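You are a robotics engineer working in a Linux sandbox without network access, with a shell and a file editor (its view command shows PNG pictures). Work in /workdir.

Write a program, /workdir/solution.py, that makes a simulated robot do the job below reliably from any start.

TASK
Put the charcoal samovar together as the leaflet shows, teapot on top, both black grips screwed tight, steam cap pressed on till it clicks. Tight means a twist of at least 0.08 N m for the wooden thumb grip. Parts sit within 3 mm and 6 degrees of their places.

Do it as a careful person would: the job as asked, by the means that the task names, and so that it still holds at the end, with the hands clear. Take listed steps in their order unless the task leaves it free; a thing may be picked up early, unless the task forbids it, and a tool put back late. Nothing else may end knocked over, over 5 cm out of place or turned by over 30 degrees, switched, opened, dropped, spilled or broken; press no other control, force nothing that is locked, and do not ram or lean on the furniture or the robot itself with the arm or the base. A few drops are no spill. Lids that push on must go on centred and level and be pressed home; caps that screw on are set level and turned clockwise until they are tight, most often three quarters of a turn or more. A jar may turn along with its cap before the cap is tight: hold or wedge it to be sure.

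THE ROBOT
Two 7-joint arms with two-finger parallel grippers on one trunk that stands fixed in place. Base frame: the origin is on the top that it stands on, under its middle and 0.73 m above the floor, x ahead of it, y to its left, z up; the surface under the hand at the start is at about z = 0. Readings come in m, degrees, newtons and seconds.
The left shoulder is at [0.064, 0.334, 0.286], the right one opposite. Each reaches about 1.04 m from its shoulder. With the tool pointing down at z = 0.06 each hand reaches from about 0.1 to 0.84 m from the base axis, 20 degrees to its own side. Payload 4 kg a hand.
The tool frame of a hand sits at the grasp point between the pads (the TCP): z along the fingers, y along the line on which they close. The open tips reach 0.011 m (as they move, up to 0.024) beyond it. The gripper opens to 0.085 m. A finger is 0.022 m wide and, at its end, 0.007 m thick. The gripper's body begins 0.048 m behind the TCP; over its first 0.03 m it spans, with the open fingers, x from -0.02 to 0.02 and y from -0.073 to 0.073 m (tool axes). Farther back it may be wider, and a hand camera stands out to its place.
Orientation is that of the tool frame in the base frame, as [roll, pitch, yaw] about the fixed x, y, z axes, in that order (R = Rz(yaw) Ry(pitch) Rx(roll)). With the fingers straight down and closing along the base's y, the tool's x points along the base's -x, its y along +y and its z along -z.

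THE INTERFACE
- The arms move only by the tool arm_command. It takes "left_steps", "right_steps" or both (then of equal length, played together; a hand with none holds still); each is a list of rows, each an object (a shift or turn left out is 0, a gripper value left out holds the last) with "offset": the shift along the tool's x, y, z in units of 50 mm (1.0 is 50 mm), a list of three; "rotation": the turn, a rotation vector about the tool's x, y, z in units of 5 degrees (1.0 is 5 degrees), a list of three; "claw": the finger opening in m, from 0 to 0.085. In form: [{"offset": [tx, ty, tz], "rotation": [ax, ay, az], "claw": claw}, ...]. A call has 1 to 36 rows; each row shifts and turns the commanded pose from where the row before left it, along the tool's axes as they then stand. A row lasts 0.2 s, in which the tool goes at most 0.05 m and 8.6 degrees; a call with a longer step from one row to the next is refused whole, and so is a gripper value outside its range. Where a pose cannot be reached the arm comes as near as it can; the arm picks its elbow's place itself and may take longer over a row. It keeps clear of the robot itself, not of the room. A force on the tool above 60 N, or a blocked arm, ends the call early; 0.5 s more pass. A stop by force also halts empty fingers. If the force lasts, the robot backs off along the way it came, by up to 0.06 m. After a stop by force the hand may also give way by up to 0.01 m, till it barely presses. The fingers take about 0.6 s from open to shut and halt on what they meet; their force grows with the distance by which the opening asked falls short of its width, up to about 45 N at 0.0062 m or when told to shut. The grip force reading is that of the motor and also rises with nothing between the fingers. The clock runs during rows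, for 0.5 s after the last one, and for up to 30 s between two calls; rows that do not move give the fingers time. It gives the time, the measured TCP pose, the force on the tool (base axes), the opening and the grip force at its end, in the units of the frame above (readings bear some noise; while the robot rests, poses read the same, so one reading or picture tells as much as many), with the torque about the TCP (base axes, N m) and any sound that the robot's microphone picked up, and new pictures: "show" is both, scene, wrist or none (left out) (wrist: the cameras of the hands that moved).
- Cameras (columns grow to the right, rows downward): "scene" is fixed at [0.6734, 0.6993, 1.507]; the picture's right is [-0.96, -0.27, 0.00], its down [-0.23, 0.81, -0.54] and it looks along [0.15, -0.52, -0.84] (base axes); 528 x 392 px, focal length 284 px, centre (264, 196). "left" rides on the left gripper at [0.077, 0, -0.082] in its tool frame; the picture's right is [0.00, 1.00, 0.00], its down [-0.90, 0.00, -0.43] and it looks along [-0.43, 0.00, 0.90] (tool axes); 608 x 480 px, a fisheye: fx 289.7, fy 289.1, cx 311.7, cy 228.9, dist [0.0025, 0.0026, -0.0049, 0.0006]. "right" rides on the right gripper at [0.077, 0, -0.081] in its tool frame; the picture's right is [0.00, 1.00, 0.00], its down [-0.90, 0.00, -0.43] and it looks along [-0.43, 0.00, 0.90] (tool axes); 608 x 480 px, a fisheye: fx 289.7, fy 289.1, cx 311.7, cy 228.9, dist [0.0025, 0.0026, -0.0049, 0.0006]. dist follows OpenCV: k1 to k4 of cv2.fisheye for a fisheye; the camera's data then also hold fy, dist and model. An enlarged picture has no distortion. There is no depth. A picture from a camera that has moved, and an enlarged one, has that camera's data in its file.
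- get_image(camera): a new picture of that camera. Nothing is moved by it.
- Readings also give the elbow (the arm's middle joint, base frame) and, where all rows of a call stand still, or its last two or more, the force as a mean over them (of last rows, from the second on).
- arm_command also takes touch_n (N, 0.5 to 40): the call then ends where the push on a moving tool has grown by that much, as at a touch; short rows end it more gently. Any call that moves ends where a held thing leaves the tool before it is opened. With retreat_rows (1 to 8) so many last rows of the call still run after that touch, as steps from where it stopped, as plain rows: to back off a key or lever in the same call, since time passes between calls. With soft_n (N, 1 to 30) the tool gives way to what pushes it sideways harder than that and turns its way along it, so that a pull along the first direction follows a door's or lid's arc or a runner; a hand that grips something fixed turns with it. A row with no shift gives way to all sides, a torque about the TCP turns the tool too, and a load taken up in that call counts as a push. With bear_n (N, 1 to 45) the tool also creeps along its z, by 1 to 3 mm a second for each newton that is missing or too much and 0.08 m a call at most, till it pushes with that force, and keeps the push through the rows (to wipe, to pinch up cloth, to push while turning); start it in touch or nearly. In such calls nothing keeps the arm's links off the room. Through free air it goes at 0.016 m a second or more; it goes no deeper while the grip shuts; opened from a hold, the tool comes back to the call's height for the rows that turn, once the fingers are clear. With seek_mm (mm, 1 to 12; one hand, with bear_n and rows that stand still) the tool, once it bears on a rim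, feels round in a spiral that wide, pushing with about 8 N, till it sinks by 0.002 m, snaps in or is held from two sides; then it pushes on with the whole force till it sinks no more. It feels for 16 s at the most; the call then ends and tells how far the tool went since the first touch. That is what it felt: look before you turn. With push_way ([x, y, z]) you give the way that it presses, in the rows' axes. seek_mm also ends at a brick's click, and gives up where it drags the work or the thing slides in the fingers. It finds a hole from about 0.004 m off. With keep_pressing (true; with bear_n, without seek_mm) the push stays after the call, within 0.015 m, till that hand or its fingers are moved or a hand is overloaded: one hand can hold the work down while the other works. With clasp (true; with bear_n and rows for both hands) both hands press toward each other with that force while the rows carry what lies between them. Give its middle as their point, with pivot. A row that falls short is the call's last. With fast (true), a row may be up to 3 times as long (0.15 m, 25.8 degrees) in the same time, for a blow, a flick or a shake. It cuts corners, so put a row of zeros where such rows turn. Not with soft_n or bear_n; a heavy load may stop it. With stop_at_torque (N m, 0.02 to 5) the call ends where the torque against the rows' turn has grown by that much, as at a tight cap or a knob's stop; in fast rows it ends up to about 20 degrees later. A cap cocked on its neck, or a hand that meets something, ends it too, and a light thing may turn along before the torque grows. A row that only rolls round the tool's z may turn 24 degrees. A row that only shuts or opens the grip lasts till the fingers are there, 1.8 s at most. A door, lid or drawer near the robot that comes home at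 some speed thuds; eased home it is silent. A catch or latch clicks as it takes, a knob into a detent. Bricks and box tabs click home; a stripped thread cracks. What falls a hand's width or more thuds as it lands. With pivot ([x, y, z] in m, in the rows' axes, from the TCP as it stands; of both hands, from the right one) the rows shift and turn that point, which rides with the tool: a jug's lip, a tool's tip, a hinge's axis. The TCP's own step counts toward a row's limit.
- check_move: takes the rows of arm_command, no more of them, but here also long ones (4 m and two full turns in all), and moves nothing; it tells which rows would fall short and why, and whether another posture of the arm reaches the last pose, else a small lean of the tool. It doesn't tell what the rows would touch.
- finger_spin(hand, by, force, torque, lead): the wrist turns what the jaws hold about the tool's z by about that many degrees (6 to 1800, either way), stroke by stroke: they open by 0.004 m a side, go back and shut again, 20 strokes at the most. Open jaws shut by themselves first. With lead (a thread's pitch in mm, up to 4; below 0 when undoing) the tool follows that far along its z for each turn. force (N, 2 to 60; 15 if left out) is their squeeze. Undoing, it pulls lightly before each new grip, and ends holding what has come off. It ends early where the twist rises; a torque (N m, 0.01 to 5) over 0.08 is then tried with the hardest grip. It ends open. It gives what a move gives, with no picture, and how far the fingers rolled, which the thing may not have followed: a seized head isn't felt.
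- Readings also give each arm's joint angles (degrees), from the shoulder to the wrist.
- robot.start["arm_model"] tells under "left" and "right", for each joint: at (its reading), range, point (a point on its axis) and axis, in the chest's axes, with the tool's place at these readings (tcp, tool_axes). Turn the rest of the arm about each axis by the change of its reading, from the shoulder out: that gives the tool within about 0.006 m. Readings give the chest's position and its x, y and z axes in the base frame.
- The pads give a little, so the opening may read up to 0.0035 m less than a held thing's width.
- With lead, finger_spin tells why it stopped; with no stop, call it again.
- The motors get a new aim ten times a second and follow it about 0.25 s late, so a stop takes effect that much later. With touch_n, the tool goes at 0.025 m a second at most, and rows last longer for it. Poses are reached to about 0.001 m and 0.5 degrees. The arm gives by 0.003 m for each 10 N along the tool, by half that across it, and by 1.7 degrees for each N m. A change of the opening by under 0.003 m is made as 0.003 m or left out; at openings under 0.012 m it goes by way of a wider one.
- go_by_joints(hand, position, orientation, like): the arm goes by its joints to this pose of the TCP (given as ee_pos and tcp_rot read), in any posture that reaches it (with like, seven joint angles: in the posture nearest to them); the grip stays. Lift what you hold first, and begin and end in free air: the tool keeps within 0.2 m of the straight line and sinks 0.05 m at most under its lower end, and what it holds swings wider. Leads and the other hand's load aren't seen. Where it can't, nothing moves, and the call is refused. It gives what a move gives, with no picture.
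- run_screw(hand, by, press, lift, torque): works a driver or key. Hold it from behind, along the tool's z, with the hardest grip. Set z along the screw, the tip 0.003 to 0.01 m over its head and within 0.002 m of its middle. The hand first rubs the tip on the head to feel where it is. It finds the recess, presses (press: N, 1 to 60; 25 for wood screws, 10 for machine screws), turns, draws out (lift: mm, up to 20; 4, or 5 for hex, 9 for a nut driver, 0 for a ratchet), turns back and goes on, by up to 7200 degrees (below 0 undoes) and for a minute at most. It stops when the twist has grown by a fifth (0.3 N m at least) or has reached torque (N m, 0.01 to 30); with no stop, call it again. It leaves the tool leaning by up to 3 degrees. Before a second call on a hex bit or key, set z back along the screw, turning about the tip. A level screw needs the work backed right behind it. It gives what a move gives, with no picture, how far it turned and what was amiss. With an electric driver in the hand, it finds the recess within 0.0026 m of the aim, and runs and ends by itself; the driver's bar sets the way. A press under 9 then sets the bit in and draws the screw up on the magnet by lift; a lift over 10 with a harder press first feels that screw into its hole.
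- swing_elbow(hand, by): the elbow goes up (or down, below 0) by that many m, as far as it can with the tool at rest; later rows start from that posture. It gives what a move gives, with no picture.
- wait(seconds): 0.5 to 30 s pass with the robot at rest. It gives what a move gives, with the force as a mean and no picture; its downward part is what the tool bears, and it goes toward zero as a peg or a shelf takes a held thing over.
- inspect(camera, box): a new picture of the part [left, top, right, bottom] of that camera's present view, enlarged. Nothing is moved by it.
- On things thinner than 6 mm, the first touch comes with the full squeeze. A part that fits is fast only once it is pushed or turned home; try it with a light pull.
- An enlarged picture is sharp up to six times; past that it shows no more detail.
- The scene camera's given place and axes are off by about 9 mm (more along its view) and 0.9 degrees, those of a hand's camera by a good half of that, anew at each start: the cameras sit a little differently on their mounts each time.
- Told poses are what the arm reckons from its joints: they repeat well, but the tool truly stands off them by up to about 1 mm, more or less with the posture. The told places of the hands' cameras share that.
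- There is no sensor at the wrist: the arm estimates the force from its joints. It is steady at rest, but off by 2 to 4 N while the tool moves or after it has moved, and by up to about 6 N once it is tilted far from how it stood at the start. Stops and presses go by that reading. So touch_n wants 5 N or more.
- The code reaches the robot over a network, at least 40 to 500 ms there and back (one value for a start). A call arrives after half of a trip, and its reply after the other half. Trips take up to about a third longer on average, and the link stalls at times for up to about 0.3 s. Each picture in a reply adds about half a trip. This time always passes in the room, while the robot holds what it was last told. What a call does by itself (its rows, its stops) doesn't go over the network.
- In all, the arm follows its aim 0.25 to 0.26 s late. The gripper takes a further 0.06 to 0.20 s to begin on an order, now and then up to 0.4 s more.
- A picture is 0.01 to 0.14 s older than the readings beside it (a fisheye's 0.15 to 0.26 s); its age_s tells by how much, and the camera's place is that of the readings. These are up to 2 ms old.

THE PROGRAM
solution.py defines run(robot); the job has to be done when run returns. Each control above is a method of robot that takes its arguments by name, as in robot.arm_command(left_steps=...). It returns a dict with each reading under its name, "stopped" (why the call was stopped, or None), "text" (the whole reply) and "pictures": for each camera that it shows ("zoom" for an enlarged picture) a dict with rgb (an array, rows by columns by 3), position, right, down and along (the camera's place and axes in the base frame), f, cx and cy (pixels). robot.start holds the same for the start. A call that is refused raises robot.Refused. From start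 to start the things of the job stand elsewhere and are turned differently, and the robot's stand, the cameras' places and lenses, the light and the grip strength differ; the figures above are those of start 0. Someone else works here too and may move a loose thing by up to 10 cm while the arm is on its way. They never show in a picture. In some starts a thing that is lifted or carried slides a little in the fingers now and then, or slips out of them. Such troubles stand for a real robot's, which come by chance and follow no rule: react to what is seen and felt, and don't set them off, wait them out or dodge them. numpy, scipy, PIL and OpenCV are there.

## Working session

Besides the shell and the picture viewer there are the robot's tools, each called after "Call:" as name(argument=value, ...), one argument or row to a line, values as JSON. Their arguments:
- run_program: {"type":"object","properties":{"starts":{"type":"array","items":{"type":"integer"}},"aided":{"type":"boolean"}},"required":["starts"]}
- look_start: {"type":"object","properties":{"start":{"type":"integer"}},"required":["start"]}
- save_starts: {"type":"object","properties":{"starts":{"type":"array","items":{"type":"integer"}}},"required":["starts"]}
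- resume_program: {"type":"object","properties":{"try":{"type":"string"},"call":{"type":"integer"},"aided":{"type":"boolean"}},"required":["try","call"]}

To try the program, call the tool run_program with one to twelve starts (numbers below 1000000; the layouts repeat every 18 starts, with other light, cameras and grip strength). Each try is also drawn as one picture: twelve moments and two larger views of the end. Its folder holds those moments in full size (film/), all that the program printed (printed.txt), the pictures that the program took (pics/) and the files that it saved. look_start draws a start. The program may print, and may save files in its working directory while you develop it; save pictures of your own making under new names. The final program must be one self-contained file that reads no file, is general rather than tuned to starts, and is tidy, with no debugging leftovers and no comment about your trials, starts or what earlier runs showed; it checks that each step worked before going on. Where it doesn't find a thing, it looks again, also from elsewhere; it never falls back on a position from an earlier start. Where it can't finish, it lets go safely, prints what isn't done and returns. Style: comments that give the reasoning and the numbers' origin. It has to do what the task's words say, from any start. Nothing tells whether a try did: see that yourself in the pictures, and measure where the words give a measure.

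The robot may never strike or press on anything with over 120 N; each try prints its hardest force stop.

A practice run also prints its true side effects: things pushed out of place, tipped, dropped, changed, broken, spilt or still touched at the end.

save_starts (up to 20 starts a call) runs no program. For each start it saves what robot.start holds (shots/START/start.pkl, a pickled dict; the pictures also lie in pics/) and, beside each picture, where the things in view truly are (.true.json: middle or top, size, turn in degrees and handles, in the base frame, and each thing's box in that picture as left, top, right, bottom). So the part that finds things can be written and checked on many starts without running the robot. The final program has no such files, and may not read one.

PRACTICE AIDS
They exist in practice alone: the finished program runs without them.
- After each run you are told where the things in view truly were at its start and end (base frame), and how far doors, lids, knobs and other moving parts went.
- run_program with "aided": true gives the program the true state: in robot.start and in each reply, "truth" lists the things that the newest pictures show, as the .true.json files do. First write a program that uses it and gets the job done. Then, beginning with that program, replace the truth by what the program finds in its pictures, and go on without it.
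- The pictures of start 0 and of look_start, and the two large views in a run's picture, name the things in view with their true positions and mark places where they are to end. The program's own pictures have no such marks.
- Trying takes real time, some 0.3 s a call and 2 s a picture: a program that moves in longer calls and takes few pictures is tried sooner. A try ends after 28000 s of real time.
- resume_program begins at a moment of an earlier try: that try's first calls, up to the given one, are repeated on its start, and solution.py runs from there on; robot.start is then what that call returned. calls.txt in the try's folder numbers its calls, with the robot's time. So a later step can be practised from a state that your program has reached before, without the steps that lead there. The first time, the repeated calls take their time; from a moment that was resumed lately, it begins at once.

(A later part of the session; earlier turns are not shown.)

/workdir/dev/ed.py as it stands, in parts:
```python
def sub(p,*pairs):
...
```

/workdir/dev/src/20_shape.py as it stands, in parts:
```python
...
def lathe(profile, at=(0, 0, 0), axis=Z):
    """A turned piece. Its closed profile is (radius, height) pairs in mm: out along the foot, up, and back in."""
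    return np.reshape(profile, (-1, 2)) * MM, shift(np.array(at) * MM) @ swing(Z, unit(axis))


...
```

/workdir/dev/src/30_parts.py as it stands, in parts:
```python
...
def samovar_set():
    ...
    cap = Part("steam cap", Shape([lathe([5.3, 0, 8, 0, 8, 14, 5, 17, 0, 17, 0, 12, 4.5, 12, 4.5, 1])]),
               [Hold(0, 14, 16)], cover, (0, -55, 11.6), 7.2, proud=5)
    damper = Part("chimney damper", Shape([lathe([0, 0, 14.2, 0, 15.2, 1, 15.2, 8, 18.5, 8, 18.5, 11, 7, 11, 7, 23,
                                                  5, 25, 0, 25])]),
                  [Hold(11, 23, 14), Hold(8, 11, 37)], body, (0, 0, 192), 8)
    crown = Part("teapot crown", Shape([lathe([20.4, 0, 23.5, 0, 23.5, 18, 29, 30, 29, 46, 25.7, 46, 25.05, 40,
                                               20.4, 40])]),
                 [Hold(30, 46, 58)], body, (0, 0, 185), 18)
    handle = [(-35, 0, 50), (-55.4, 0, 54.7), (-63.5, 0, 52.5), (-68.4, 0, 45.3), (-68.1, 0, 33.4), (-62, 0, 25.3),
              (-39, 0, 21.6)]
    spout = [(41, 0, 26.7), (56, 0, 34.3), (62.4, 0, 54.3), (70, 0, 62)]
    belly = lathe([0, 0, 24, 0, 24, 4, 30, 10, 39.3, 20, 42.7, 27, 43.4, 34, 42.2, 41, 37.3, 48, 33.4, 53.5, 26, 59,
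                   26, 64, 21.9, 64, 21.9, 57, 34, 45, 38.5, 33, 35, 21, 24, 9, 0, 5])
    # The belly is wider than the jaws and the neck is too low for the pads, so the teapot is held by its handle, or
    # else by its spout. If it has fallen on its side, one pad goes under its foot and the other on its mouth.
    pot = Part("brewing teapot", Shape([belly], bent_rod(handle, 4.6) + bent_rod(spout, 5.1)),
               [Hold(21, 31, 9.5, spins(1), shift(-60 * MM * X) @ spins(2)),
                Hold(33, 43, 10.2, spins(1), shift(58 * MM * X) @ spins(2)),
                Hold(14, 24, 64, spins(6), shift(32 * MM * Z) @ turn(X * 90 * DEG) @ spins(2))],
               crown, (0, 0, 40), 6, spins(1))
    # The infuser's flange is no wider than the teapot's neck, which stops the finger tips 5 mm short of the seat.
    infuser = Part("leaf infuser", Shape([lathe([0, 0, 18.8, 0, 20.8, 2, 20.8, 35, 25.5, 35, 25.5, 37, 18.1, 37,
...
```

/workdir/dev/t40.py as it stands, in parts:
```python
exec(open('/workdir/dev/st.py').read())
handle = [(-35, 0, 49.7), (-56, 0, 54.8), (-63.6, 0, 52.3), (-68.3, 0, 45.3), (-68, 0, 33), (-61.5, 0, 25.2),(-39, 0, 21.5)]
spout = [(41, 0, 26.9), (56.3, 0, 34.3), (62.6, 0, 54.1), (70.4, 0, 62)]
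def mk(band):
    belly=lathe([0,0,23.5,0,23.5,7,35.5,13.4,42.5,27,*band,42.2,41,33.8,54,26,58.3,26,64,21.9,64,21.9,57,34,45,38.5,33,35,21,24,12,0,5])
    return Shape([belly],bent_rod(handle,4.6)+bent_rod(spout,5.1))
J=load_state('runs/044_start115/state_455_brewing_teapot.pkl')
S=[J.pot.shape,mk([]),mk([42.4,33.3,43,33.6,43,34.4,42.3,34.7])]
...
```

```bash
cd /workdir && python - <<'E'
exec(open('dev/ed.py').read())
sub('30_parts.py',(("    handle = [(-35, 0, 50)","    # The belly is wider"),
'''    handle = [(-35, 0, 49.7), (-56, 0, 54.8), (-63.6, 0, 52.3), (-68.3, 0, 45.3), (-68, 0, 33), (-61.5, 0, 25.2),
              (-39, 0, 21.5)]
    spout = [(41, 0, 26.9), (56.3, 0, 34.3), (62.6, 0, 54.1), (70.4, 0, 62)]
    belly = lathe([0, 0, 23.5, 0, 23.5, 7, 35.5, 13.4, 42.5, 27, 42.2, 41, 33.8, 54, 26, 58.3, 26, 64, 21.9, 64,
                   21.9, 57, 34, 45, 38.5, 33, 35, 21, 24, 12, 0, 5])
'''))
E
cat dev/src/70_plan.py dev/src/80_handle.py
```

```text
# ---------------------------------------------------------------- choosing a grasp

HOVER = 60 * MM  # the hand looks from this far over its grasp: the tips then clear the tallest part by 40 mm
REACH_IN = 80 * MM  # a slanted way in is this long: from outside the body's belly to its foot
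ABOVE = 15 * MM  # a load waits this far over the height at which it could first touch
SPARE, SEAT_SPARE = 14 * MM, 8 * MM  # how much wider than the part the fingers come and go: on the board, at a seat
MOST_LEAN = 74 * DEG  # beyond this the wrist would touch the table
SEAT_LEAN = 39 * DEG  # up to here the camera still sees the seat, and the hand keeps clear of the samovar
MOST_TIP = 75 * DEG  # one grasp tips a part by this much at ease: from 45 degrees of lean to 30 the other way

# Where a load may go: its poses, whether its turn about its axis is free, the heights from which it may touch and is
# let go, how far the hand may lean there, and how much wider the fingers may open.
Target = namedtuple("Target", "poses any_spin entry drop lean spare is_seat")
Plan = namedtuple("Plan", "cost arm grasp width target")


def board_target(poses, any_spin, drop):
    """Places of rest on the board. The last 30 mm are felt for, in case something lies there unseen."""
    return Target(poses, any_spin, 30 * MM, drop, MOST_LEAN, SPARE, False)


def grasp_table(part):
    """Ways to pinch a part: tool poses in its axes, widths, costs, and families that differ only on the pad."""
    lean, across, deep = (v.ravel() for v in np.meshgrid(np.arange(-170, 181, 10), np.arange(-9, 10, 3) * MM,
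                                                         np.arange(-4, 14) * MM))
    table = []
    for number, hold in enumerate(part.holds):
        width = hold.width * MM
        tip = tip_reach(width)
        line = np.outer(np.arange(hold.low + 0.25, hold.high, 0.5), Z * MM)
        tools = (shift(line.mean(0)) @ turn(np.outer(lean * DEG, Y)) @ DOWN
                 @ shift(np.column_stack([across, 0 * deep, deep - tip])))
        x, _, z = np.moveaxis(carry(inverse(tools), line), -1, 0)
        # bite is the length (mm) of the held stretch that lies on the pad; near the pad's edge it counts less.
        bite = 0.5 * np.clip(np.minimum(PAD_HALF - np.abs(x), tip - z) / (2.5 * MM), 0, 1).sum(1)
        depth = np.where(np.abs(x) < PAD_HALF, tip - z, 0).max(1)
        for place in hold.places:
            room = [part.shape.distance(carry(hold.turns[0] @ place @ tools, tip_points(width) + ahead * Z)
                                        .reshape(-1, 3)).reshape(len(tools), -1).min(1) for ahead in (0, 1 * MM)]
            # The camera rides on the tool's +x side, and cannot see much of what lies on the other.
            in_view = carry(inverse(place @ tools), [part.shape.middle])[:, 0, 0] > -30 * MM
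            good = (bite >= min(2.5, 0.9 * (hold.high - hold.low))) & (room[0] > 1 * MM) & in_view
            # All costs are scaled so that 1 is a clear drawback, like a joint at its limit or a lean of 35 degrees.
            # Here these are a short or shallow bite, little room, a pinch off the pad's middle and a second hold.
            cost = (5 / np.clip(bite, 1, 10) + 0.15 * (room[1] < 1 * MM) + 12 * np.abs(across) + 8 * np.abs(deep)
                    + 1.5 * number + 60 * np.maximum(4.5 * MM - depth, 0))
            for spin in hold.turns:
                table.append((spin @ place @ tools[good], np.full(good.sum(), width), cost[good],
                              1000 * len(table) + lean[good]))
    return [np.concatenate(column) for column in zip(*table)]


def tools_at(target, grasps):
    """The tool's pose for each grasp (rows) as it lets go at each of the target's poses (columns)."""
    if target.any_spin:
        grasps = standing((0, 0, 0), np.pi / 2 - heading(grasps[:, :3, 1])) @ grasps
    return raised(target.poses, target.drop)[None] @ grasps[:, None]


def gets_past(part, grasp, tool, width, spare):
    """Whether the opened hand clears the part itself on its way down to tool, or up from there."""
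    hand = np.concatenate([carry(tool, hand_points(width + 3 * MM, 6)), *carry(
        withdrawn(tool, np.linspace(0.1, 0.7, 4) * HOVER), hand_points(width + spare - 4 * MM, 6))])
    return part.shape.distance(carry(grasp @ inverse(tool), hand)).min() > 0.3 * MM


class Planner(Finder):
    def __init__(self, robot):
        super().__init__(robot)
        self.grasps = {part: grasp_table(part) for part in self.parts}

    def awkwardness(self, arm, tools, lift):
        """The cost of tool poses that the hand has to come down to from lift above."""
        cost = (arm.strain(tools) + arm.strain(withdrawn(tools, lift))) / 2 + (lean_of(tools) / (35 * DEG)) ** 2
        for other, pose in self.refused:
            if other is arm:
                # What failed is ruled out, to 40 mm and 20 degrees, and speaks for the other arm around that place.
                cost = np.where(np.abs((tools - pose) * (1, 1, 1, 8)).max((-1, -2)) < 0.35, np.inf,
                                cost + (np.linalg.norm((tools - pose)[..., :3, 3], axis=-1) < 0.04))
        return cost

    def tightness(self, arm, tool, width, spare, lift, part):
        """The cost of how near the hand comes to other things on its way down to tool; infinite if it touches."""
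        wide = min(width + spare, OPEN)
        for spacing, steps in ((25, 1), (6, 4)):  # a few points rule out most poses quickly
            points = np.concatenate([carry(tool, hand_points(width, spacing)), arm.forearm_points(tool),
                                     *carry(withdrawn(tool, np.linspace(0, lift, steps)), hand_points(wide, spacing))])
            gap = self.gap(points, self.things(part))
            # A plan leaves a millimetre for the part to lie otherwise in the fingers than was meant.
            if min(gap, self.height(points)) < (0.2 if arm.load else 1.2) * MM:
                return np.inf
        return 4 * MM / (gap + 1 * MM)

    def placing(self, arm, part, grasp, width, target):
        """The best of the target's poses for this grasp, as its cost and the tool's pose."""
        tools = tools_at(target, grasp[None])[0]
        costs = self.awkwardness(arm, tools, target.entry + ABOVE) + np.where(lean_of(tools) > target.lean, np.inf, 0)
        if arm.load:
            costs += 0.15 * np.linalg.norm(rotation_vector(inverse(arm.pose) @ tools), axis=1)
        best = np.inf, None
        for tried, k in enumerate(np.argsort(costs)[:100]):
            # 0.13 is the least that tightness can add. With the load in hand, more time is spent on the choice.
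            if costs[k] + 0.13 < best[0] and (arm.load or tried < 2 or best[1] is None):
                cost = costs[k] + self.tightness(arm, tools[k], width, target.spare, target.entry + ABOVE, part)
                best = min(best, (cost, tools[k]), key=lambda choice: choice[0])
        return best

    def plan_for(self, part, target):
        """The best arm and grasp to take the part from where it is to the target, or None."""
        grasps, widths, costs, families = self.grasps[part]
        keep = np.flatnonzero(lean_of(part.pose @ grasps) < MOST_LEAN)
        # All the target's poses are as high as its first two, and tilted like one of these.
        at_goal = tools_at(target._replace(poses=target.poses[:2]), grasps[keep])
        at_goal = at_goal[np.arange(len(keep)), lean_of(at_goal).argmin(1)]
        fine = lean_of(at_goal) <= target.lean
        keep, at_goal = keep[fine], at_goal[fine]
        costs = costs.copy()
        for width in np.unique(widths[keep]):  # the corners of the pads need room at both ends of the move
            these = widths[keep] == width
            corners = np.concatenate([tip_points(w)[[0, 8, 9, 10, 11, 19, 20, 21]] for w in (width, width + SPARE)])
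            here, there = carry(part.pose @ grasps[keep[these]], corners), carry(at_goal[these], corners)
            room = np.min([self.height(here), self.height(there), self.gap(here, self.things(part))], 0)
            costs[keep[these]] += np.where(room < 1.3 * MM, np.inf, 0.6 * MM / np.maximum(room, 1 * MM))
        keep = keep[np.argsort(costs[keep])]  # only the best of each family is kept
        keep = keep[np.unique(families[keep], return_index=True)[1]]
        choices = []
        for arm in self.arms if len(keep) else ():
            taking = costs[keep] + self.awkwardness(arm, part.pose @ grasps[keep], HOVER)
            taking += 0.3 * np.linalg.norm(arm.pose[:3, 3] - part.pose[:3, 3])
            leaving = self.awkwardness(arm, tools_at(target, grasps[keep]), target.entry + ABOVE).min(1)
            choices += [(a + b, a, arm, g) for a, b, g in zip(taking, leaving, keep) if np.isfinite(a + b)]
        plans = []
        # The costly check of the whole hand goes to the likeliest choices only, until eight have passed it.
        for least, taking, arm, g in sorted(choices, key=lambda choice: choice[0]):
            if len(plans) == 8 or any(least + 0.3 > plan.cost for plan in plans):
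                break
            tool = part.pose @ grasps[g]
            cost = taking + self.tightness(arm, tool, widths[g], SPARE, HOVER, part)
            if np.isfinite(cost) and gets_past(part, grasps[g], tool, widths[g], SPARE):
                leaving, tool = self.placing(arm, part, grasps[g], widths[g], target)
                if np.isfinite(leaving) and gets_past(part, grasps[g], tool, widths[g], target.spare):
                    plans.append(Plan(cost + leaving, arm, grasps[g], widths[g], target))
        return min(plans, key=lambda plan: plan.cost, default=None)

    def seat_target(self, part):
        """The part's seats. In a stack, the play of each part is used to lean it back toward the body's axis."""
        seats = part.seats()
        if part.host.round:
            seats = shift(np.clip((part.due() - seats[0])[:3, 3] / 2, -0.5 * MM, 0.5 * MM) * (1, 1, 0)) @ seats
        return Target(seats, part.round, part.entry, part.drop, SEAT_LEAN, SEAT_SPARE, True)

    def free_places(self, part):
        """Poses on the board with room for the part, in easy reach of an arm that also reaches its seat."""
        grid = np.stack(np.meshgrid(np.arange(-0.4, 0.41, 0.02), np.arange(-0.11, 0.12, 0.02), [BOARD_TOP]), -1)
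        spots = carry(self.board.pose, grid.reshape(-1, 3))
        ring = level(np.arange(12) * 30 * DEG)
        room = self.gap(spots[:, None] + np.concatenate([r * ring + h * Z for h in (0.015, 0.08, 0.13)
                                                         for r in (0.01, part.shape.radius + 0.02)]), self.things(part))
        seat = part.seats()[0, :3, 3] + (part.entry + 0.05) * Z
        ease = [sum(arm.strain(tool_pose(p, heading(p - arm.shoulder))) for p in (spots + 0.03 * Z, seat))
                for arm in self.arms]
        cost = np.minimum(np.min(ease, 0), 9) + 30 * MM / np.maximum(room, 0.1 * MM) + 2 * apart(spots, part.middle)
        cost += 8 * np.maximum(0.32 - spots[:, 0], 0)  # close to the robot, its arms are in each other's way
        chosen = []
        while len(chosen) < 8:
            chosen.append(spots[cost.argmin()])
            cost[apart(spots, chosen[-1]) < 0.06] += 9
        return (shift(np.array(chosen))[:, None] @ spins(12)).reshape(-1, 4, 4)

    def rest_target(self, part, tilt, rolled):
        """Ways to leave the part on the board, tilted to either side about its own y, or if rolled, about its x."""
        poses = self.free_places(part)
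        if tilt > 40 * DEG:
            # It will be stood up by a hand that leans over from its top end, so it has to point a way that allows that.
            tools = poses[:, None] @ tool_pose(0.03 * Z, np.array([np.pi, 0]), np.outer([50, 30], DEG * Y))
            ease = np.min([(arm.strain(tools) + arm.strain(raised(tools, HOVER))).sum(1) for arm in self.arms], 0)
            ease += 30 * (FAR - self.gap(carry(tools[:, 0], hand_points(OPEN, 14)), self.things(part)))
            poses = poses[np.argsort(ease)[:40]]
        ways = turn(tilt * Y) @ spins(4)[rolled::2] @ shift(-part.shape.middle[2] * Z)
        ways = raised(ways, -carry(ways, part.shape.cloud)[..., 2].min(1))
        return board_target((poses[:, None] @ ways).reshape(-1, 4, 4), part.round, 1.5 * MM * (tilt > 0))

    def targets(self, part):
        """Where a part may go next, the best first: its seat, a rest where it settles nearer to upright, any rest."""
        yield self.seat_target(part)
        tilt = angle_between(part.pose[:3, 2], Z)
        # The key stands on a narrow end, and would not right itself.
        less = [0] if part is self.key else np.arange(max(tilt - MOST_TIP, 0), tilt, 15 * DEG)
        for goal in (*less, tilt):
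            yield self.rest_target(part, goal, rolled=not part.round)  # bow, handle and spout stick out along x

    def plan(self, part):
        return next(filter(None, (self.plan_for(part, target) for target in self.targets(part))), None)

    def slanted_ways(self, part):
        """Ways to reach in for a part along the fingers and pinch it anyhow, the best first: arm, tool pose, width."""
        cloud, others, ways = carry(part.pose, part.shape.cloud), self.things(part), []
        steps = shift(np.outer(np.linspace(0, -REACH_IN, 6), Z))
        for yaw, lean in itertools.product(np.arange(0, 360, 15) * DEG, np.arange(-70, 71, 10) * DEG):
            across = level(yaw + np.pi / 2)
            span = (cloud - part.middle) @ across
            width = round(np.ptp(span), 3)
            if width > OPEN - SPARE:
                continue
            # The tips go 5 mm past the part's middle, if they then stay 2 mm off the ground even when shut.
            tool = tool_pose(part.middle + (span.min() + width / 2) * across, yaw, lean * across)
            tool = tool @ shift((5 * MM - tip_reach(width)) * Z)
            lowest = min(self.height(carry(tool, tip_points(w))) for w in (0, width + SPARE))
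            tool = raised(tool, max(2 * MM - lowest, 0))
            costs = [self.awkwardness(arm, tool @ steps[::5], 0).mean() for arm in self.arms]
            if np.isfinite(min(costs)):
                hand = np.concatenate([hand_points(w, 8) for w in (width, width + SPARE)])
                for arm, cost in zip(self.arms, costs):
                    points = np.concatenate([carry(tool @ steps, hand), arm.forearm_points(tool @ steps)], 1)
                    gap = self.gap(points, others).min()
                    if np.isfinite(cost) and min(gap, self.height(points).min()) > 1.5 * MM:
                        ways.append((0.3 * cost + 8 * MM / gap + 20 * width, arm, tool, width))
        return [way[1:] for way in sorted(ways, key=lambda way: way[0])]


# ---------------------------------------------------------------- taking a part and putting it down

TOUCH = 7  # N: the force reading is off by up to 4 N while the tool moves


class Handler(Planner):
    def approach(self, part):
        """Brings a hand over the part. Returns a plan that still suits the part as it is seen from there."""
        for attempt in range(6):
            plan, planned = self.plan(part), part.pose
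            if not plan:
                self.draw_out(part)
                continue
            tool = planned @ plan.grasp
            if not self.reach(plan.arm, withdrawn(tool, HOVER), [tool]):
                self.refused.append((plan.arm, tool))
                continue
            self.examine(plan.arm, part)
            # A plan has 7 mm to spare on each side of the part. If the part is farther off than half that, it is
            # made anew; each round allows more, so that errors of measurement cannot keep it going for ever.
            if alike(planned, part.pose, (3 + attempt) * MM, (5 + 2 * attempt) * DEG):
                return plan
        raise Trouble("no grasp works out")

    def draw_out(self, part):
        """Moves a part that lies too near the body for a proper grasp to a free place, and leaves it as it lay."""
        for arm, tool, width in self.slanted_ways(part)[:6]:
            outside = tool @ shift(-REACH_IN * Z)
            self.refused.append((arm, tool))  # if it comes to this again, another way is due
            if self.reach(arm, outside, [tool]):
                break
        else:
            raise Trouble("no grasp is within reach")
        lying = shift(-np.r_[part.middle[:2], carry(part.pose, part.shape.cloud)[:, 2].min()]) @ part.pose
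        arm.fingers(width + SPARE)
        with contextlib.suppress(Trouble):  # whatever happens, the hand has to come out the way that it went in
            arm.slide(tool, 5 * MM, touch_n=TOUCH + 3)
            arm.load, arm.held = part, inverse(arm.pose) @ part.pose
            arm.fingers(0)
            arm.slide(outside, 10 * MM)
        arm.slide(outside, 10 * MM)
        if not arm.load or arm.opening < 1 * MM:
            raise Trouble("it was not drawn out")
        self.set_down(arm, board_target(self.free_places(part) @ lying, False, 1.5 * MM), watch=False)

    def pinch(self, part, plan, opening):
        """Lowers the hand from over its grasp, and shuts it on the part."""
        arm, tool = plan.arm, part.pose @ plan.grasp
        arm.fingers(plan.width + SPARE)
        if arm.sink(tool, HOVER - 15 * MM, 0, 5 * MM, TOUCH + 3):
            if arm.short_of(tool) > 3 * MM:
                self.refused.append((arm, tool))
                raise Trouble("the fingers met something on the way down")
            arm.slide(withdrawn(arm.pose, 1.5 * MM))
        arm.fingers(opening)
        # The pads give, so the opening may read up to 3.5 mm under the width.
        if not max(plan.width - 4 * MM, 1 * MM) < arm.opening < plan.width + 2 * MM:
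            raise Trouble("the fingers did not close on it")

    def take(self, part):
        """Picks the part up. Returns the arm, and the target that the grasp was chosen for."""
        plan = self.approach(part)
        arm = plan.arm
        self.pinch(part, plan, 0)
        arm.load, arm.held = part, inverse(arm.pose) @ part.pose
        lifted, away = withdrawn(arm.pose, HOVER), level(heading(part.middle - self.body.middle))
        # A large part that has fallen beside the body may lie under the tap or a handle, and has to leave at a slant.
        overhung = part.large and self.gap(carry(lifted @ arm.held, part.shape.cloud), [self.body]) < 20 * MM
        if not (overhung and self.travel(arm, shift(0.08 * away) @ lifted)):
            arm.slide(lifted, 15 * MM)
        self.check_load(arm)
        return arm, plan.target

    def let_go(self, arm, spare=SEAT_SPARE):
        """Opens the fingers a little, rises clear and opens them wide."""
        if arm.load:
            arm.load.pose = arm.pose @ arm.held
        arm.load = None
        arm.fingers(arm.opening + spare)
        arm.slide(withdrawn(arm.pose, HOVER))
        arm.fingers(OPEN)

    def tool_for(self, arm, target):
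        tool = self.placing(arm, arm.load, inverse(arm.held), arm.opening, target)[1]
        if tool is None:
            raise Trouble("the hand cannot bring it to its place as it is held")
        return tool

    def stop_beside(self, arm, over, mouth, radius):
        """Takes the load beside the tool pose over, to where the camera sees past it and steeply down on mouth."""
        view = View(arm.lens)
        view.told = view.camera = MOUNT
        hide_hand(view, arm.opening)
        view.free[covered(view, [carry(inverse(MOUNT) @ arm.held, cloud) for cloud in arm.load.shape.clouds], 8)] = 0
        steps = np.arange(-0.14, 0.15, 0.02)
        offsets = np.stack(np.meshgrid(steps, steps, [0, 0.03, 0.07]), -1).reshape(-1, 3)
        stops = shift(offsets) @ over
        eyes = (stops @ MOUNT)[:, :3, 3]
        rings = mouth + np.concatenate([r * level(np.arange(12) * 30 * DEG) for r in (radius / 3, radius)])
        shown = view.sees(view.project(carry(inverse(stops), rings))).mean(1)
        # Seeing the whole mouth counts most, then a steep view, then a short way on to the seat.
        cost = (5 * (1 - shown) + (angle_between(eyes - mouth, Z) / (35 * DEG)) ** 2
                + 5 * np.linalg.norm(offsets, axis=1) + arm.strain(stops))
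        clear = (stops[k] for k in np.argsort(cost) if np.isfinite(cost[k])
                 and self.gap(np.linspace(mouth + 0.03 * unit(eyes[k] - mouth), eyes[k], 25), self.things()) > 8 * MM
                 and self.gap(arm.bulk(stops[k]), self.things()) > 12 * MM)
        if not any(self.reach(arm, stop, [over]) for stop in itertools.islice(clear, 3)):
            raise Trouble("no way leads to its place")

    def check_seat(self, arm):
        """Measures the load's seat with the camera that also measures the load, so that its errors cancel."""
        part = arm.load
        over = raised(self.tool_for(arm, self.seat_target(part)), part.entry + ABOVE)
        mouth, radius = carry(part.seats()[0], part.entry * Z), part.shape.high[1] + 12 * MM
        self.stop_beside(arm, over, mouth, radius - 8 * MM)
        if part.large:  # if it has tipped in the fingers, it hangs low enough to strike the samovar
            self.check_load(arm)
        # From so near, the handles hardly show, so the body's heading is taken as known.
        wide = self.check_body(arm, 0.2)[1]
        mouth = carry(part.seats()[0], part.entry * Z)
        # The body is measured alone here, as the cover has 0.5 mm of play on it.
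        turning, alone = (0.2, True) if part.host is self.body else (24, False)
        if not self.check_standing(part.host, [arm.look(mouth, radius), wide], 5 * MM, turning, alone):
            part.host.doubted = True
            raise Trouble(f"the {part.host.name} is no longer where it was")

    def line_up(self, arm, target, watch):
        """Brings the load to just over the target, and again if it has slid on the way. Returns the tool's goal."""
        for _ in range(3):
            held, tool = arm.held, self.tool_for(arm, target)
            if not self.reach(arm, withdrawn(tool, target.entry + ABOVE), [tool]):
                self.refused.append((arm, tool))
                continue
            if watch:
                self.check_load(arm)
            if alike(held, arm.held, 4 * MM, 4 * DEG):
                return nearest(tools_at(target, inverse(arm.held)[None])[0], tool)
        raise Trouble("it does not get in line with its place")

    def put(self, arm, target, watch=True):
        """Lowers the load until it touches. If it catches on a rim, it is lifted and tried again a little aside."""
        # Two goes aim at the middle, and four go round it by about the error of a measurement.
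        for offset in [np.zeros(3)] * 2 + list(0.9 * MM * level(np.arange(4) * 90 * DEG)):
            tool = shift(offset) @ self.line_up(arm, target, watch)
            # Heights are good to 1 mm on a seat. A harder push would drag the part aside, as the arm yields.
            arm.sink(tool, target.entry + 8 * MM, 0 if target.drop else -1.5 * MM, 2 * MM, TOUCH)
            # A load that is not watched may hang otherwise than is thought, so it is left wherever it touches.
            if arm.short_of(tool) < (arm.load.proud + 2 * MM if target.is_seat else 6 * MM) or not watch:
                return
            arm.slide(withdrawn(tool, target.entry + ABOVE))
            if not target.is_seat:  # something lies there unseen
                elsewhere = apart(target.poses[:, :3, 3], (tool @ arm.held)[:3, 3]) > 40 * MM
                target = target._replace(poses=target.poses[elsewhere])
        raise Trouble("it does not go in")

    def set_down(self, arm, target, watch=True):
        """Leaves the load at a place of rest, and looks how it has settled there."""
        part = arm.load
        self.put(arm, target, watch)
        self.let_go(arm, target.spare)
        part.pose = raised(part.pose, -target.drop)
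        self.examine(arm, part)

    def free_hand(self, arm):
        """Leaves the hand empty, open and in free air, whatever it was doing."""
        part = arm.load
        if part:
            arm.slide(raised(arm.pose, 30 * MM))
            part.pose = arm.pose @ arm.held
        if part and arm.opening < 1 * MM:
            arm.load = None
            if apart(part.pose[:3, 3], part.seats()[0, :3, 3]) < 15 * MM:  # it may have dropped right into place
                part.suppose_seated()
            else:
                part.forget()
        if arm.load:
            targets = (self.rest_target(part, tilt * DEG, rolled) for tilt in range(0, 181, 15) for rolled in (0, 1))
            fitting = (target for target in targets
                       if self.placing(arm, part, inverse(arm.held), arm.opening, target)[1] is not None)
            target = next(fitting, None)
            if not target:
                raise Trouble("there is no place to put it down")
            self.set_down(arm, target, watch=False)
        if arm.opening < OPEN - 3 * MM:
            self.let_go(arm)
```

```bash
cd /workdir && cat dev/src/90_job.py; cat dev/t28.py
```

```text
# ---------------------------------------------------------------- the job

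STROKE = 147 * DEG  # this much roll always fits into the wrist's range, one way round or the other
GRIP_WIDTH = 23 * MM


class Job(Handler):
    def misfit(self, part, pose):
        """How far a pose is off the part's seat: sideways and upward (m), and its tilt (radians)."""
        error = inverse(part.seats()[0]) @ pose
        return apart(error[:3, 3], 0), error[2, 3], angle_between(error[:3, 2], Z)

    def sits_well(self, part, pose):
        """Whether a part may stay on its seat. A wrong turn about its axis does not count: true_up mends that."""
        aside, up, tilt = self.misfit(part, pose)
        if part.proud:
            # Anywhere this near it is threaded on its pin. Lifted again, it might take the cover along.
            return aside < 8 * MM and tilt < 20 * DEG
        # The task allows 3 mm and 6 degrees. As the measurement has its error, a part that is off by two thirds of
        # that is set again, twice at most. The infuser cannot be taken out again.
        limit = 2 / 3 if part.placings < 3 and part is not self.infuser else 1
        return max(aside / (3 * MM), abs(up) / (3 * MM), tilt / (6 * DEG)) < limit

    def accept(self, part, pose):
        """Notes where a part that sits well has been seen."""
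        part.doubted = False
        if part.proud:  # it has no play on its pin, so its place tells how the cover is turned
            error = heading(carry(inverse(part.host.pose), pose[:3, 3])) - heading(part.seat[:3, 3])
            self.move(part.host, part.host.pose @ turn(Z * error))
            part.pose = part.seats()[0]
        else:
            self.move(part, upright(pose, part.due()[2, 3]))

    def verify(self, part, arm=None):
        """Measures a part on its seat, from two sides at a time. It stays mounted only if it sits well."""
        whole, radius, seen = self.with_fittings(part), part.shape.radius + 15 * MM, None
        arm = arm or self.vantage(part.middle, 0.15 + radius, radius)
        views = [arm.look(part.middle, radius)]
        for _ in range(3):
            self.vantage(part.middle, 0.15 + radius, radius, [arm], views[-2:])
            views.append(arm.look(part.middle, radius))
            pose = part.pose if part.round else self.spun(whole, views[-2:], part.pose, 30)
            match = self.refit(whole, views[-2:], pose, spread(3, 3, 3, 0 if part.round else 3), 8 * MM)
            seen = match.pose if match.share > THERE else seen
            if match.share > THERE and self.sits_well(part, seen):
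                self.accept(part, seen)
                return
        part.mounted = part.doubted = False
        if seen is None:
            part.forget()
            for rider in self.riders(part):
                rider.doubted = True
            raise Trouble("it is not seen on its seat")
        self.move(part, seen)
        aside, up, tilt = self.misfit(part, seen)
        raise Trouble(f"it sits {aside / MM:.1f} mm aside, {up / MM:.1f} mm high and {tilt / DEG:.0f} degrees askew")

    def bring(self, part):
        """Takes a part to its seat, or to a place on the board from where it can be taken better."""
        if part.pose is None:
            self.find([part], part.last_seen)
            if part.pose is None or self.sits_well(part, part.pose):
                part.suppose_seated()
                raise Trouble("it is not found anywhere else, so it is looked for on its seat")
        arm, target = self.take(part)
        part.fast, part.strokes, arm.clicked = False, 0, False
        if not target.is_seat:
            self.set_down(arm, target)
            return
        self.check_seat(arm)
        self.put(arm, self.seat_target(part))
        if part is self.cap:
            # Pushed this far it stands firm. It would slide between the pads at 15 N, before it clicks.
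            arm.command([{}] * 5, bear_n=11)
            part.fast = arm.clicked
        part.mounted, part.doubted, part.placings = True, True, part.placings + 1
        self.let_go(arm)
        part.pose = raised(part.pose, -part.drop)
        for rider in self.riders(part):
            rider.pose = nearest(rider.seats(), rider.pose)
        self.verify(part, arm)

    def stand_over(self, point, facing=None, sweep=0.0):
        """Brings an upright hand over point, where it can roll on by sweep. Returns the arm and the tool's goal.

        The fingers close across the heading facing, or else across the line from the arm's shoulder.
        """
        choices = [(arm.strain(tool_pose(point, yaw - np.linspace(0, sweep, 12))).mean()
                    + 2 * apart(arm.pose[:3, 3], point), arm, tool_pose(point, yaw)) for arm in self.arms
                   for yaw in ([heading(point - arm.shoulder)] if facing is None else [facing, facing + np.pi])]
        for cost, arm, tool in sorted(choices, key=lambda choice: choice[0]):
            if np.isfinite(cost) and self.reach(arm, raised(tool, 45 * MM), [tool]):
                return arm, tool
        raise Trouble("neither hand can stand upright over it")

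    def screw(self, grip):
        """Turns a thumb grip clockwise until it withstands 0.15 N m, which is well over the 0.08 asked for."""
        # The fingers close along the cover's rim, so they hold the cover against the twist. The tips reach down to
        # where the grip's head begins.
        radial, stood = heading(grip.pose[:3, 3] - self.cover.pose[:3, 3]), self.body.pose
        point = grip.pose[:3, 3] + (11 * MM + tip_reach(GRIP_WIDTH)) * Z
        arm, tool = self.stand_over(point, radial, STROKE)
        arm.fingers(GRIP_WIDTH + SPARE)
        if arm.sink(tool, 30 * MM, 0, 5 * MM, TOUCH + 3):
            grip.doubted = True
            raise Trouble("the fingers met something on the way down")
        # The thread takes three turns and runs freely up to its last 30 degrees. Seven strokes stay short of that.
        while grip.strokes < 7:
            arm.fingers(GRIP_WIDTH - 3 * MM)
            if arm.opening < GRIP_WIDTH - 2.5 * MM:
                grip.doubted = True
                raise Trouble("the fingers missed it")
            # The elbow swings along with a roll. In a fast one it would pull the tool aside and tip the samovar.
            arm.slide(tool @ turn(Z * STROKE))
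            grip.strokes += 1
            arm.fingers(GRIP_WIDTH + 8 * MM)
            arm.slide(tool)
        # Twisting on at a tight grip would drag the cover and jolt the body, so the calls are short. The grip sinks
        # by 2 mm in its three turns, which gives the lead.
        for _ in range(20):
            tight = arm.note(self.robot.finger_spin(hand=arm.side, by=70, force=20, torque=0.15, lead=0.7))
            arm.slide(tool)
            if tight:
                break
        else:
            grip.doubted = True
            raise Trouble("it does not get tight")
        self.let_go(arm)
        self.measure_again(self.cover)
        # The twist that was felt may have been that of pushing the samovar about.
        if apart(self.body.pose[:3, 3], stood[:3, 3]) > 5 * MM:
            raise Trouble("the samovar has shifted under the hand")
        grip.fast = True

    def press(self, cap):
        """Presses the steam cap with the shut finger tips, 5 N harder each time, until it clicks."""
        point = carry(cap.pose, (cap.shape.high[2] + tip_reach(0)) * Z)
        # The arm yields away from its shoulder as it presses, so the tips' long side is laid that way.
        arm, tool = self.stand_over(point)
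        arm.fingers(0)
        arm.clicked = False
        touched = arm.sink(tool, 30 * MM, -4 * MM, 1.5 * MM, TOUCH)
        for force in range(10, 50, 5):  # push fits take up to 45 N
            if touched and not arm.clicked:
                arm.command([{}] * 5, bear_n=force)
        cap.fast, cap.doubted = arm.clicked, not arm.clicked
        arm.slide(raised(tool, 45 * MM))
        arm.fingers(OPEN)
        if not cap.fast:
            raise Trouble("it does not click")

    def measure_again(self, part):
        """Measures the body, and then the place and turn of a part on it."""
        wide = self.keep_track_of_body()
        radius = part.shape.radius + 15 * MM
        view = self.vantage(part.middle, 0.13 + radius, radius).look(part.middle, radius)
        if not self.check_standing(part, [wide, view], 5 * MM, 40):
            part.doubted = True
            raise Trouble(f"the {part.name} is not seen on its seat")

    def true_up(self, part, limit):
        """Measures the turn of a part on its seat, and turns it back by a light pinch if that is over limit."""
        for _ in range(4):
            self.measure_again(part)
            error = heading((inverse(part.pose) @ nearest(part.seats(), part.pose))[:3, 0])
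            if abs(error) < limit:
                return
            plan = self.plan_for(part, self.seat_target(part))
            tool = part.pose @ plan.grasp if plan else None
            if plan and self.reach(plan.arm, raised(tool, HOVER), [tool]):
                self.pinch(part, plan, plan.width - 3 * MM)
                plan.arm.slide(part.pose @ turn(Z * error) @ plan.grasp)
                self.let_go(plan.arm)
        print(f"The {part.name} may be turned by {error / DEG:.0f} degrees.")

    def centre(self, infuser):
        """The infuser may land 2 mm aside in the teapot. The fingers then close loosely round its 51 mm flange."""
        error, opening = (infuser.pose - infuser.due())[:3, 3], 52.5 * MM
        if apart(error, 0) < 1.7 * MM:
            return
        point = carry(infuser.due(), (34 * MM + tip_reach(opening)) * Z)  # the flange begins 35 mm over its foot
        arm, tool = self.stand_over(point, heading(error) + np.pi / 2)
        arm.fingers(opening + SPARE)
        infuser.doubted = True
        if not arm.sink(tool, 30 * MM, 0, 5 * MM, TOUCH + 3):
            arm.fingers(opening)
        self.let_go(arm)
        self.measure_again(infuser.host)
        self.verify(infuser)

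    def advance(self, part):
        """Does the next thing that the part needs."""
        if part.doubted:
            if part.host is self.cover:
                self.measure_again(self.cover)  # it may have turned, and the part with it
            self.verify(part)
        elif not part.mounted:
            self.bring(part)
        elif part is self.cap:
            self.press(part)
        else:
            self.screw(part)

    def build_up_to(self, last):
        """Takes one step with the first part that is not done. Returns True once all up to last are, and stay so."""
        for part in self.parts[:self.parts.index(last) + 1]:
            if not part.done:
                self.advance(part)
                return False
        if last is self.cap:
            # Screwing may have turned the cover. At 55 mm from its axis, each degree puts the grips 1 mm off.
            self.true_up(self.cover, 1.2 * DEG)
            self.cover.doubted = True
            self.verify(self.cover)
        if last is self.infuser:
            self.centre(last)
        if last is self.lid:
            self.true_up(self.pot, 3 * DEG)  # the hand may have brushed it
        if last in (self.cap, self.lid):
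            self.true_up(self.key, 3 * DEG)  # it rolls in its socket, or jumps out, when the body is jolted
        return True

    def persist(self, name, step):
        """Repeats a step until it returns True. After a trouble the hands are freed and the body is looked at."""
        troubles, troubled = 0, False
        for _ in range(30):
            try:
                if troubled:
                    for arm in self.arms:
                        self.free_hand(arm)
                    if self.leaflet.pose is not None:
                        self.keep_track_of_body()
                troubled = False
                if step():
                    return
            except (Trouble, self.robot.Refused) as trouble:
                print(f"{name}: {trouble}")
                troubles, troubled = troubles + 1, True
                if troubles == 14:
                    break
                if troubles % 4 == 0:  # what could not be reached then may be reached from another side now
                    self.refused.clear()
        raise Stuck(f"{name}: given up")

    def survey(self):
        if self.leaflet.pose is None:
            self.get_bearings()
        self.find([*self.parts, self.peg])
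        return True

    def assemble(self):
        self.step_back()
        self.persist("first look", self.survey)
        for part in self.parts:
            self.refused.clear()
            self.persist(part.name, functools.partial(self.build_up_to, part))


def run(robot):
    job = Job(robot)
    try:
        job.assemble()
    except (Stuck, Trouble, robot.Refused) as trouble:
        print(trouble)
    for arm in job.arms:
        try:
            job.free_hand(arm)
            job.go_home(arm)
        except (Trouble, robot.Refused) as trouble:
            print(trouble)
    missing = [part.name for part in job.parts if not part.done]
    print("Not done: " + ", ".join(missing) if missing else "The samovar is put together.")
# Monte Carlo of the planner chain for parts that lie anyhow
exec(open('dev/dv.py').read())
class R: pass
def rests(p):
    c=p.shape.cloud-p.shape.middle
    if p.name=='tap key': return [turn(X*a*DEG) for a in (100.5,-100.5)]
    a=np.arange(10,181); h=np.array([-carry(turn(Y*t*DEG),c)[:,2].min() for t in a]); h=np.r_[h,h[-2]]
    return [turn(Y*a[i]*DEG) for i in range(1,len(a)) if h[i]<h[i-1] and h[i]<=h[i+1] and h[i]<=h[max(0,i-8):i+9].min()]
rng=np.random.default_rng(int(sys.argv[1])); names=sys.argv[3:]
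for it in range(int(sys.argv[2])):
    n=int(rng.choice([0,1,2,3,4,5,6,7,8,9,10,11,12,13,15,16,17]))
    r=R(); r.start=pickle.load(open('shots/%d/start.pkl'%n,'rb'))
    S=Job(r); seed(S,truth(n))
    for a in S.arms: a.pose=a.home
    if S.leaflet.pose is None: S.leaflet.pose=dict(pickle.load(open(sorted(glob.glob('runs/01[67]_start%d/*spot.pkl'%n))[0],'rb'))['things'])['leaflet']
    odd=pickle.load(open('viz/odd.pkl','rb')).get(n,{})
    S.peg.pose=odd['peg'][0] if 'peg' in odd else standing((*S.key.pose[:2,3],BOARD_TOP)) if S.key.pose is not None else None
    for p in S.parts:
        if p.pose is not None and not p.large and (not names or any(k in p.name for k in names)) and p.name[:5]!='right':
            R_=rests(p); w=R_[rng.integers(len(R_))] if p.name=='tap key' or rng.random()<.5 else np.eye(4)
            while 1:
                pos=S.body.pose[:3,3]*(1,1,0)+rng.uniform(.06,.135)*level(rng.uniform(0,7)); P=standing(pos,rng.uniform(0,7))@w@shift(-p.shape.middle)
                P=raised(P,-S.height(carry(P,p.shape.cloud)))
                if S.gap(carry(P,p.shape.cloud),S.things(p))>1*MM and .15<pos[0]<.72: break
            p.pose=P; s='%2d %-14s tilt %3.0f b%4.0f a%4.0f d%3.0f:'%(n,p.name[-14:],angle_between(P[:3,2],Z)/DEG,heading(carry(inverse(S.body.pose),pos))/DEG,heading(pos-S.body.pose[:3,3])/DEG,apart(pos,S.body.pose[:3,3])*1e3); t0=time.time()
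            for k in range(7):
                pl=S.plan(p)
                if not pl:
                    t1=time.time(); W=S.slanted_ways(p); s+=' DRAW(%d ways %.0fs)'%(len(W),time.time()-t1)
                    for a,T,w in W[:6]:
                        out=T@shift(-REACH_IN*Z)
                        if next(S.route(a,out),None) is not None: break
                    else: s+=' NO WAY'; break
                    a.pose=out; a.load=p; a.held=inverse(T)@p.pose; a.opening=w
                    tg=Target(S.free_places(p)@shift(-p.middle*(1,1,0)-S.ground(p.middle)*Z)@p.pose,False,30*MM,1.5*MM,MOST_LEAN,SPARE,False)
                    try: G=S.tool_for(a,tg)
                    except Trouble: s+=' NO REST'; a.load=None; a.pose=a.home; a.opening=OPEN; break
                    s+=' %s%.0f w%.0f%s'%(a.side[0],lean_of(T)/DEG,w*1e3,'' if next(S.route(a,raised(G,45*MM)),None) is not None else ' NO ROUTE')
                    p.pose=raised(G@a.held,-1.5*MM); a.load=None; a.pose=a.home; a.opening=OPEN; continue
                a=pl.arm; T=p.pose@pl.grasp
                a.pose=raised(T,HOVER); a.load=p; a.opening=pl.width
                a.held=shift(rng.normal(0,.6*MM,3)*(1,.3,1))@inverse(pl.grasp)
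                try: G=S.tool_for(a,pl.target)
                except Trouble: s+=' (held?)'; a.held=inverse(pl.grasp); G=S.tool_for(a,pl.target)
                s+=' %s%.0f>%.0f w%.0f c%.1f'%(a.side[0],lean_of(T)/DEG,lean_of(G)/DEG,pl.width*1e3,pl.cost)
                a.load=None; a.pose=a.home; a.opening=OPEN
                if pl.target.is_seat: s+=' SEAT'; break
                P=G@a.held; tl=angle_between(P[:3,2],Z)
                if p.name=='teapot cover' and tl<85*DEG: tl=0
                if p.name!='tap key' and tl>20*DEG:
                    t=min((angle_between(w[:3,2],Z) for w in R_),key=lambda t:abs(t-tl)); m=carry(P,p.shape.middle)
                    if t<179*DEG: P=shift(m)@turn(unit(np.cross(Z,P[:3,2]))*(t-tl))@shift(-m)@P
                elif tl<=20*DEG: P=upright(P,0)
                p.pose=raised(P,-S.height(carry(P,p.shape.cloud))); s+='[%.0f]'%(angle_between(p.pose[:3,2],Z)/DEG)
            else: s+=' LOOP'
            print(s,'%.0fs'%(time.time()-t0),flush=True)
        p.pose=p.seats()[0]; p.mounted=True
```

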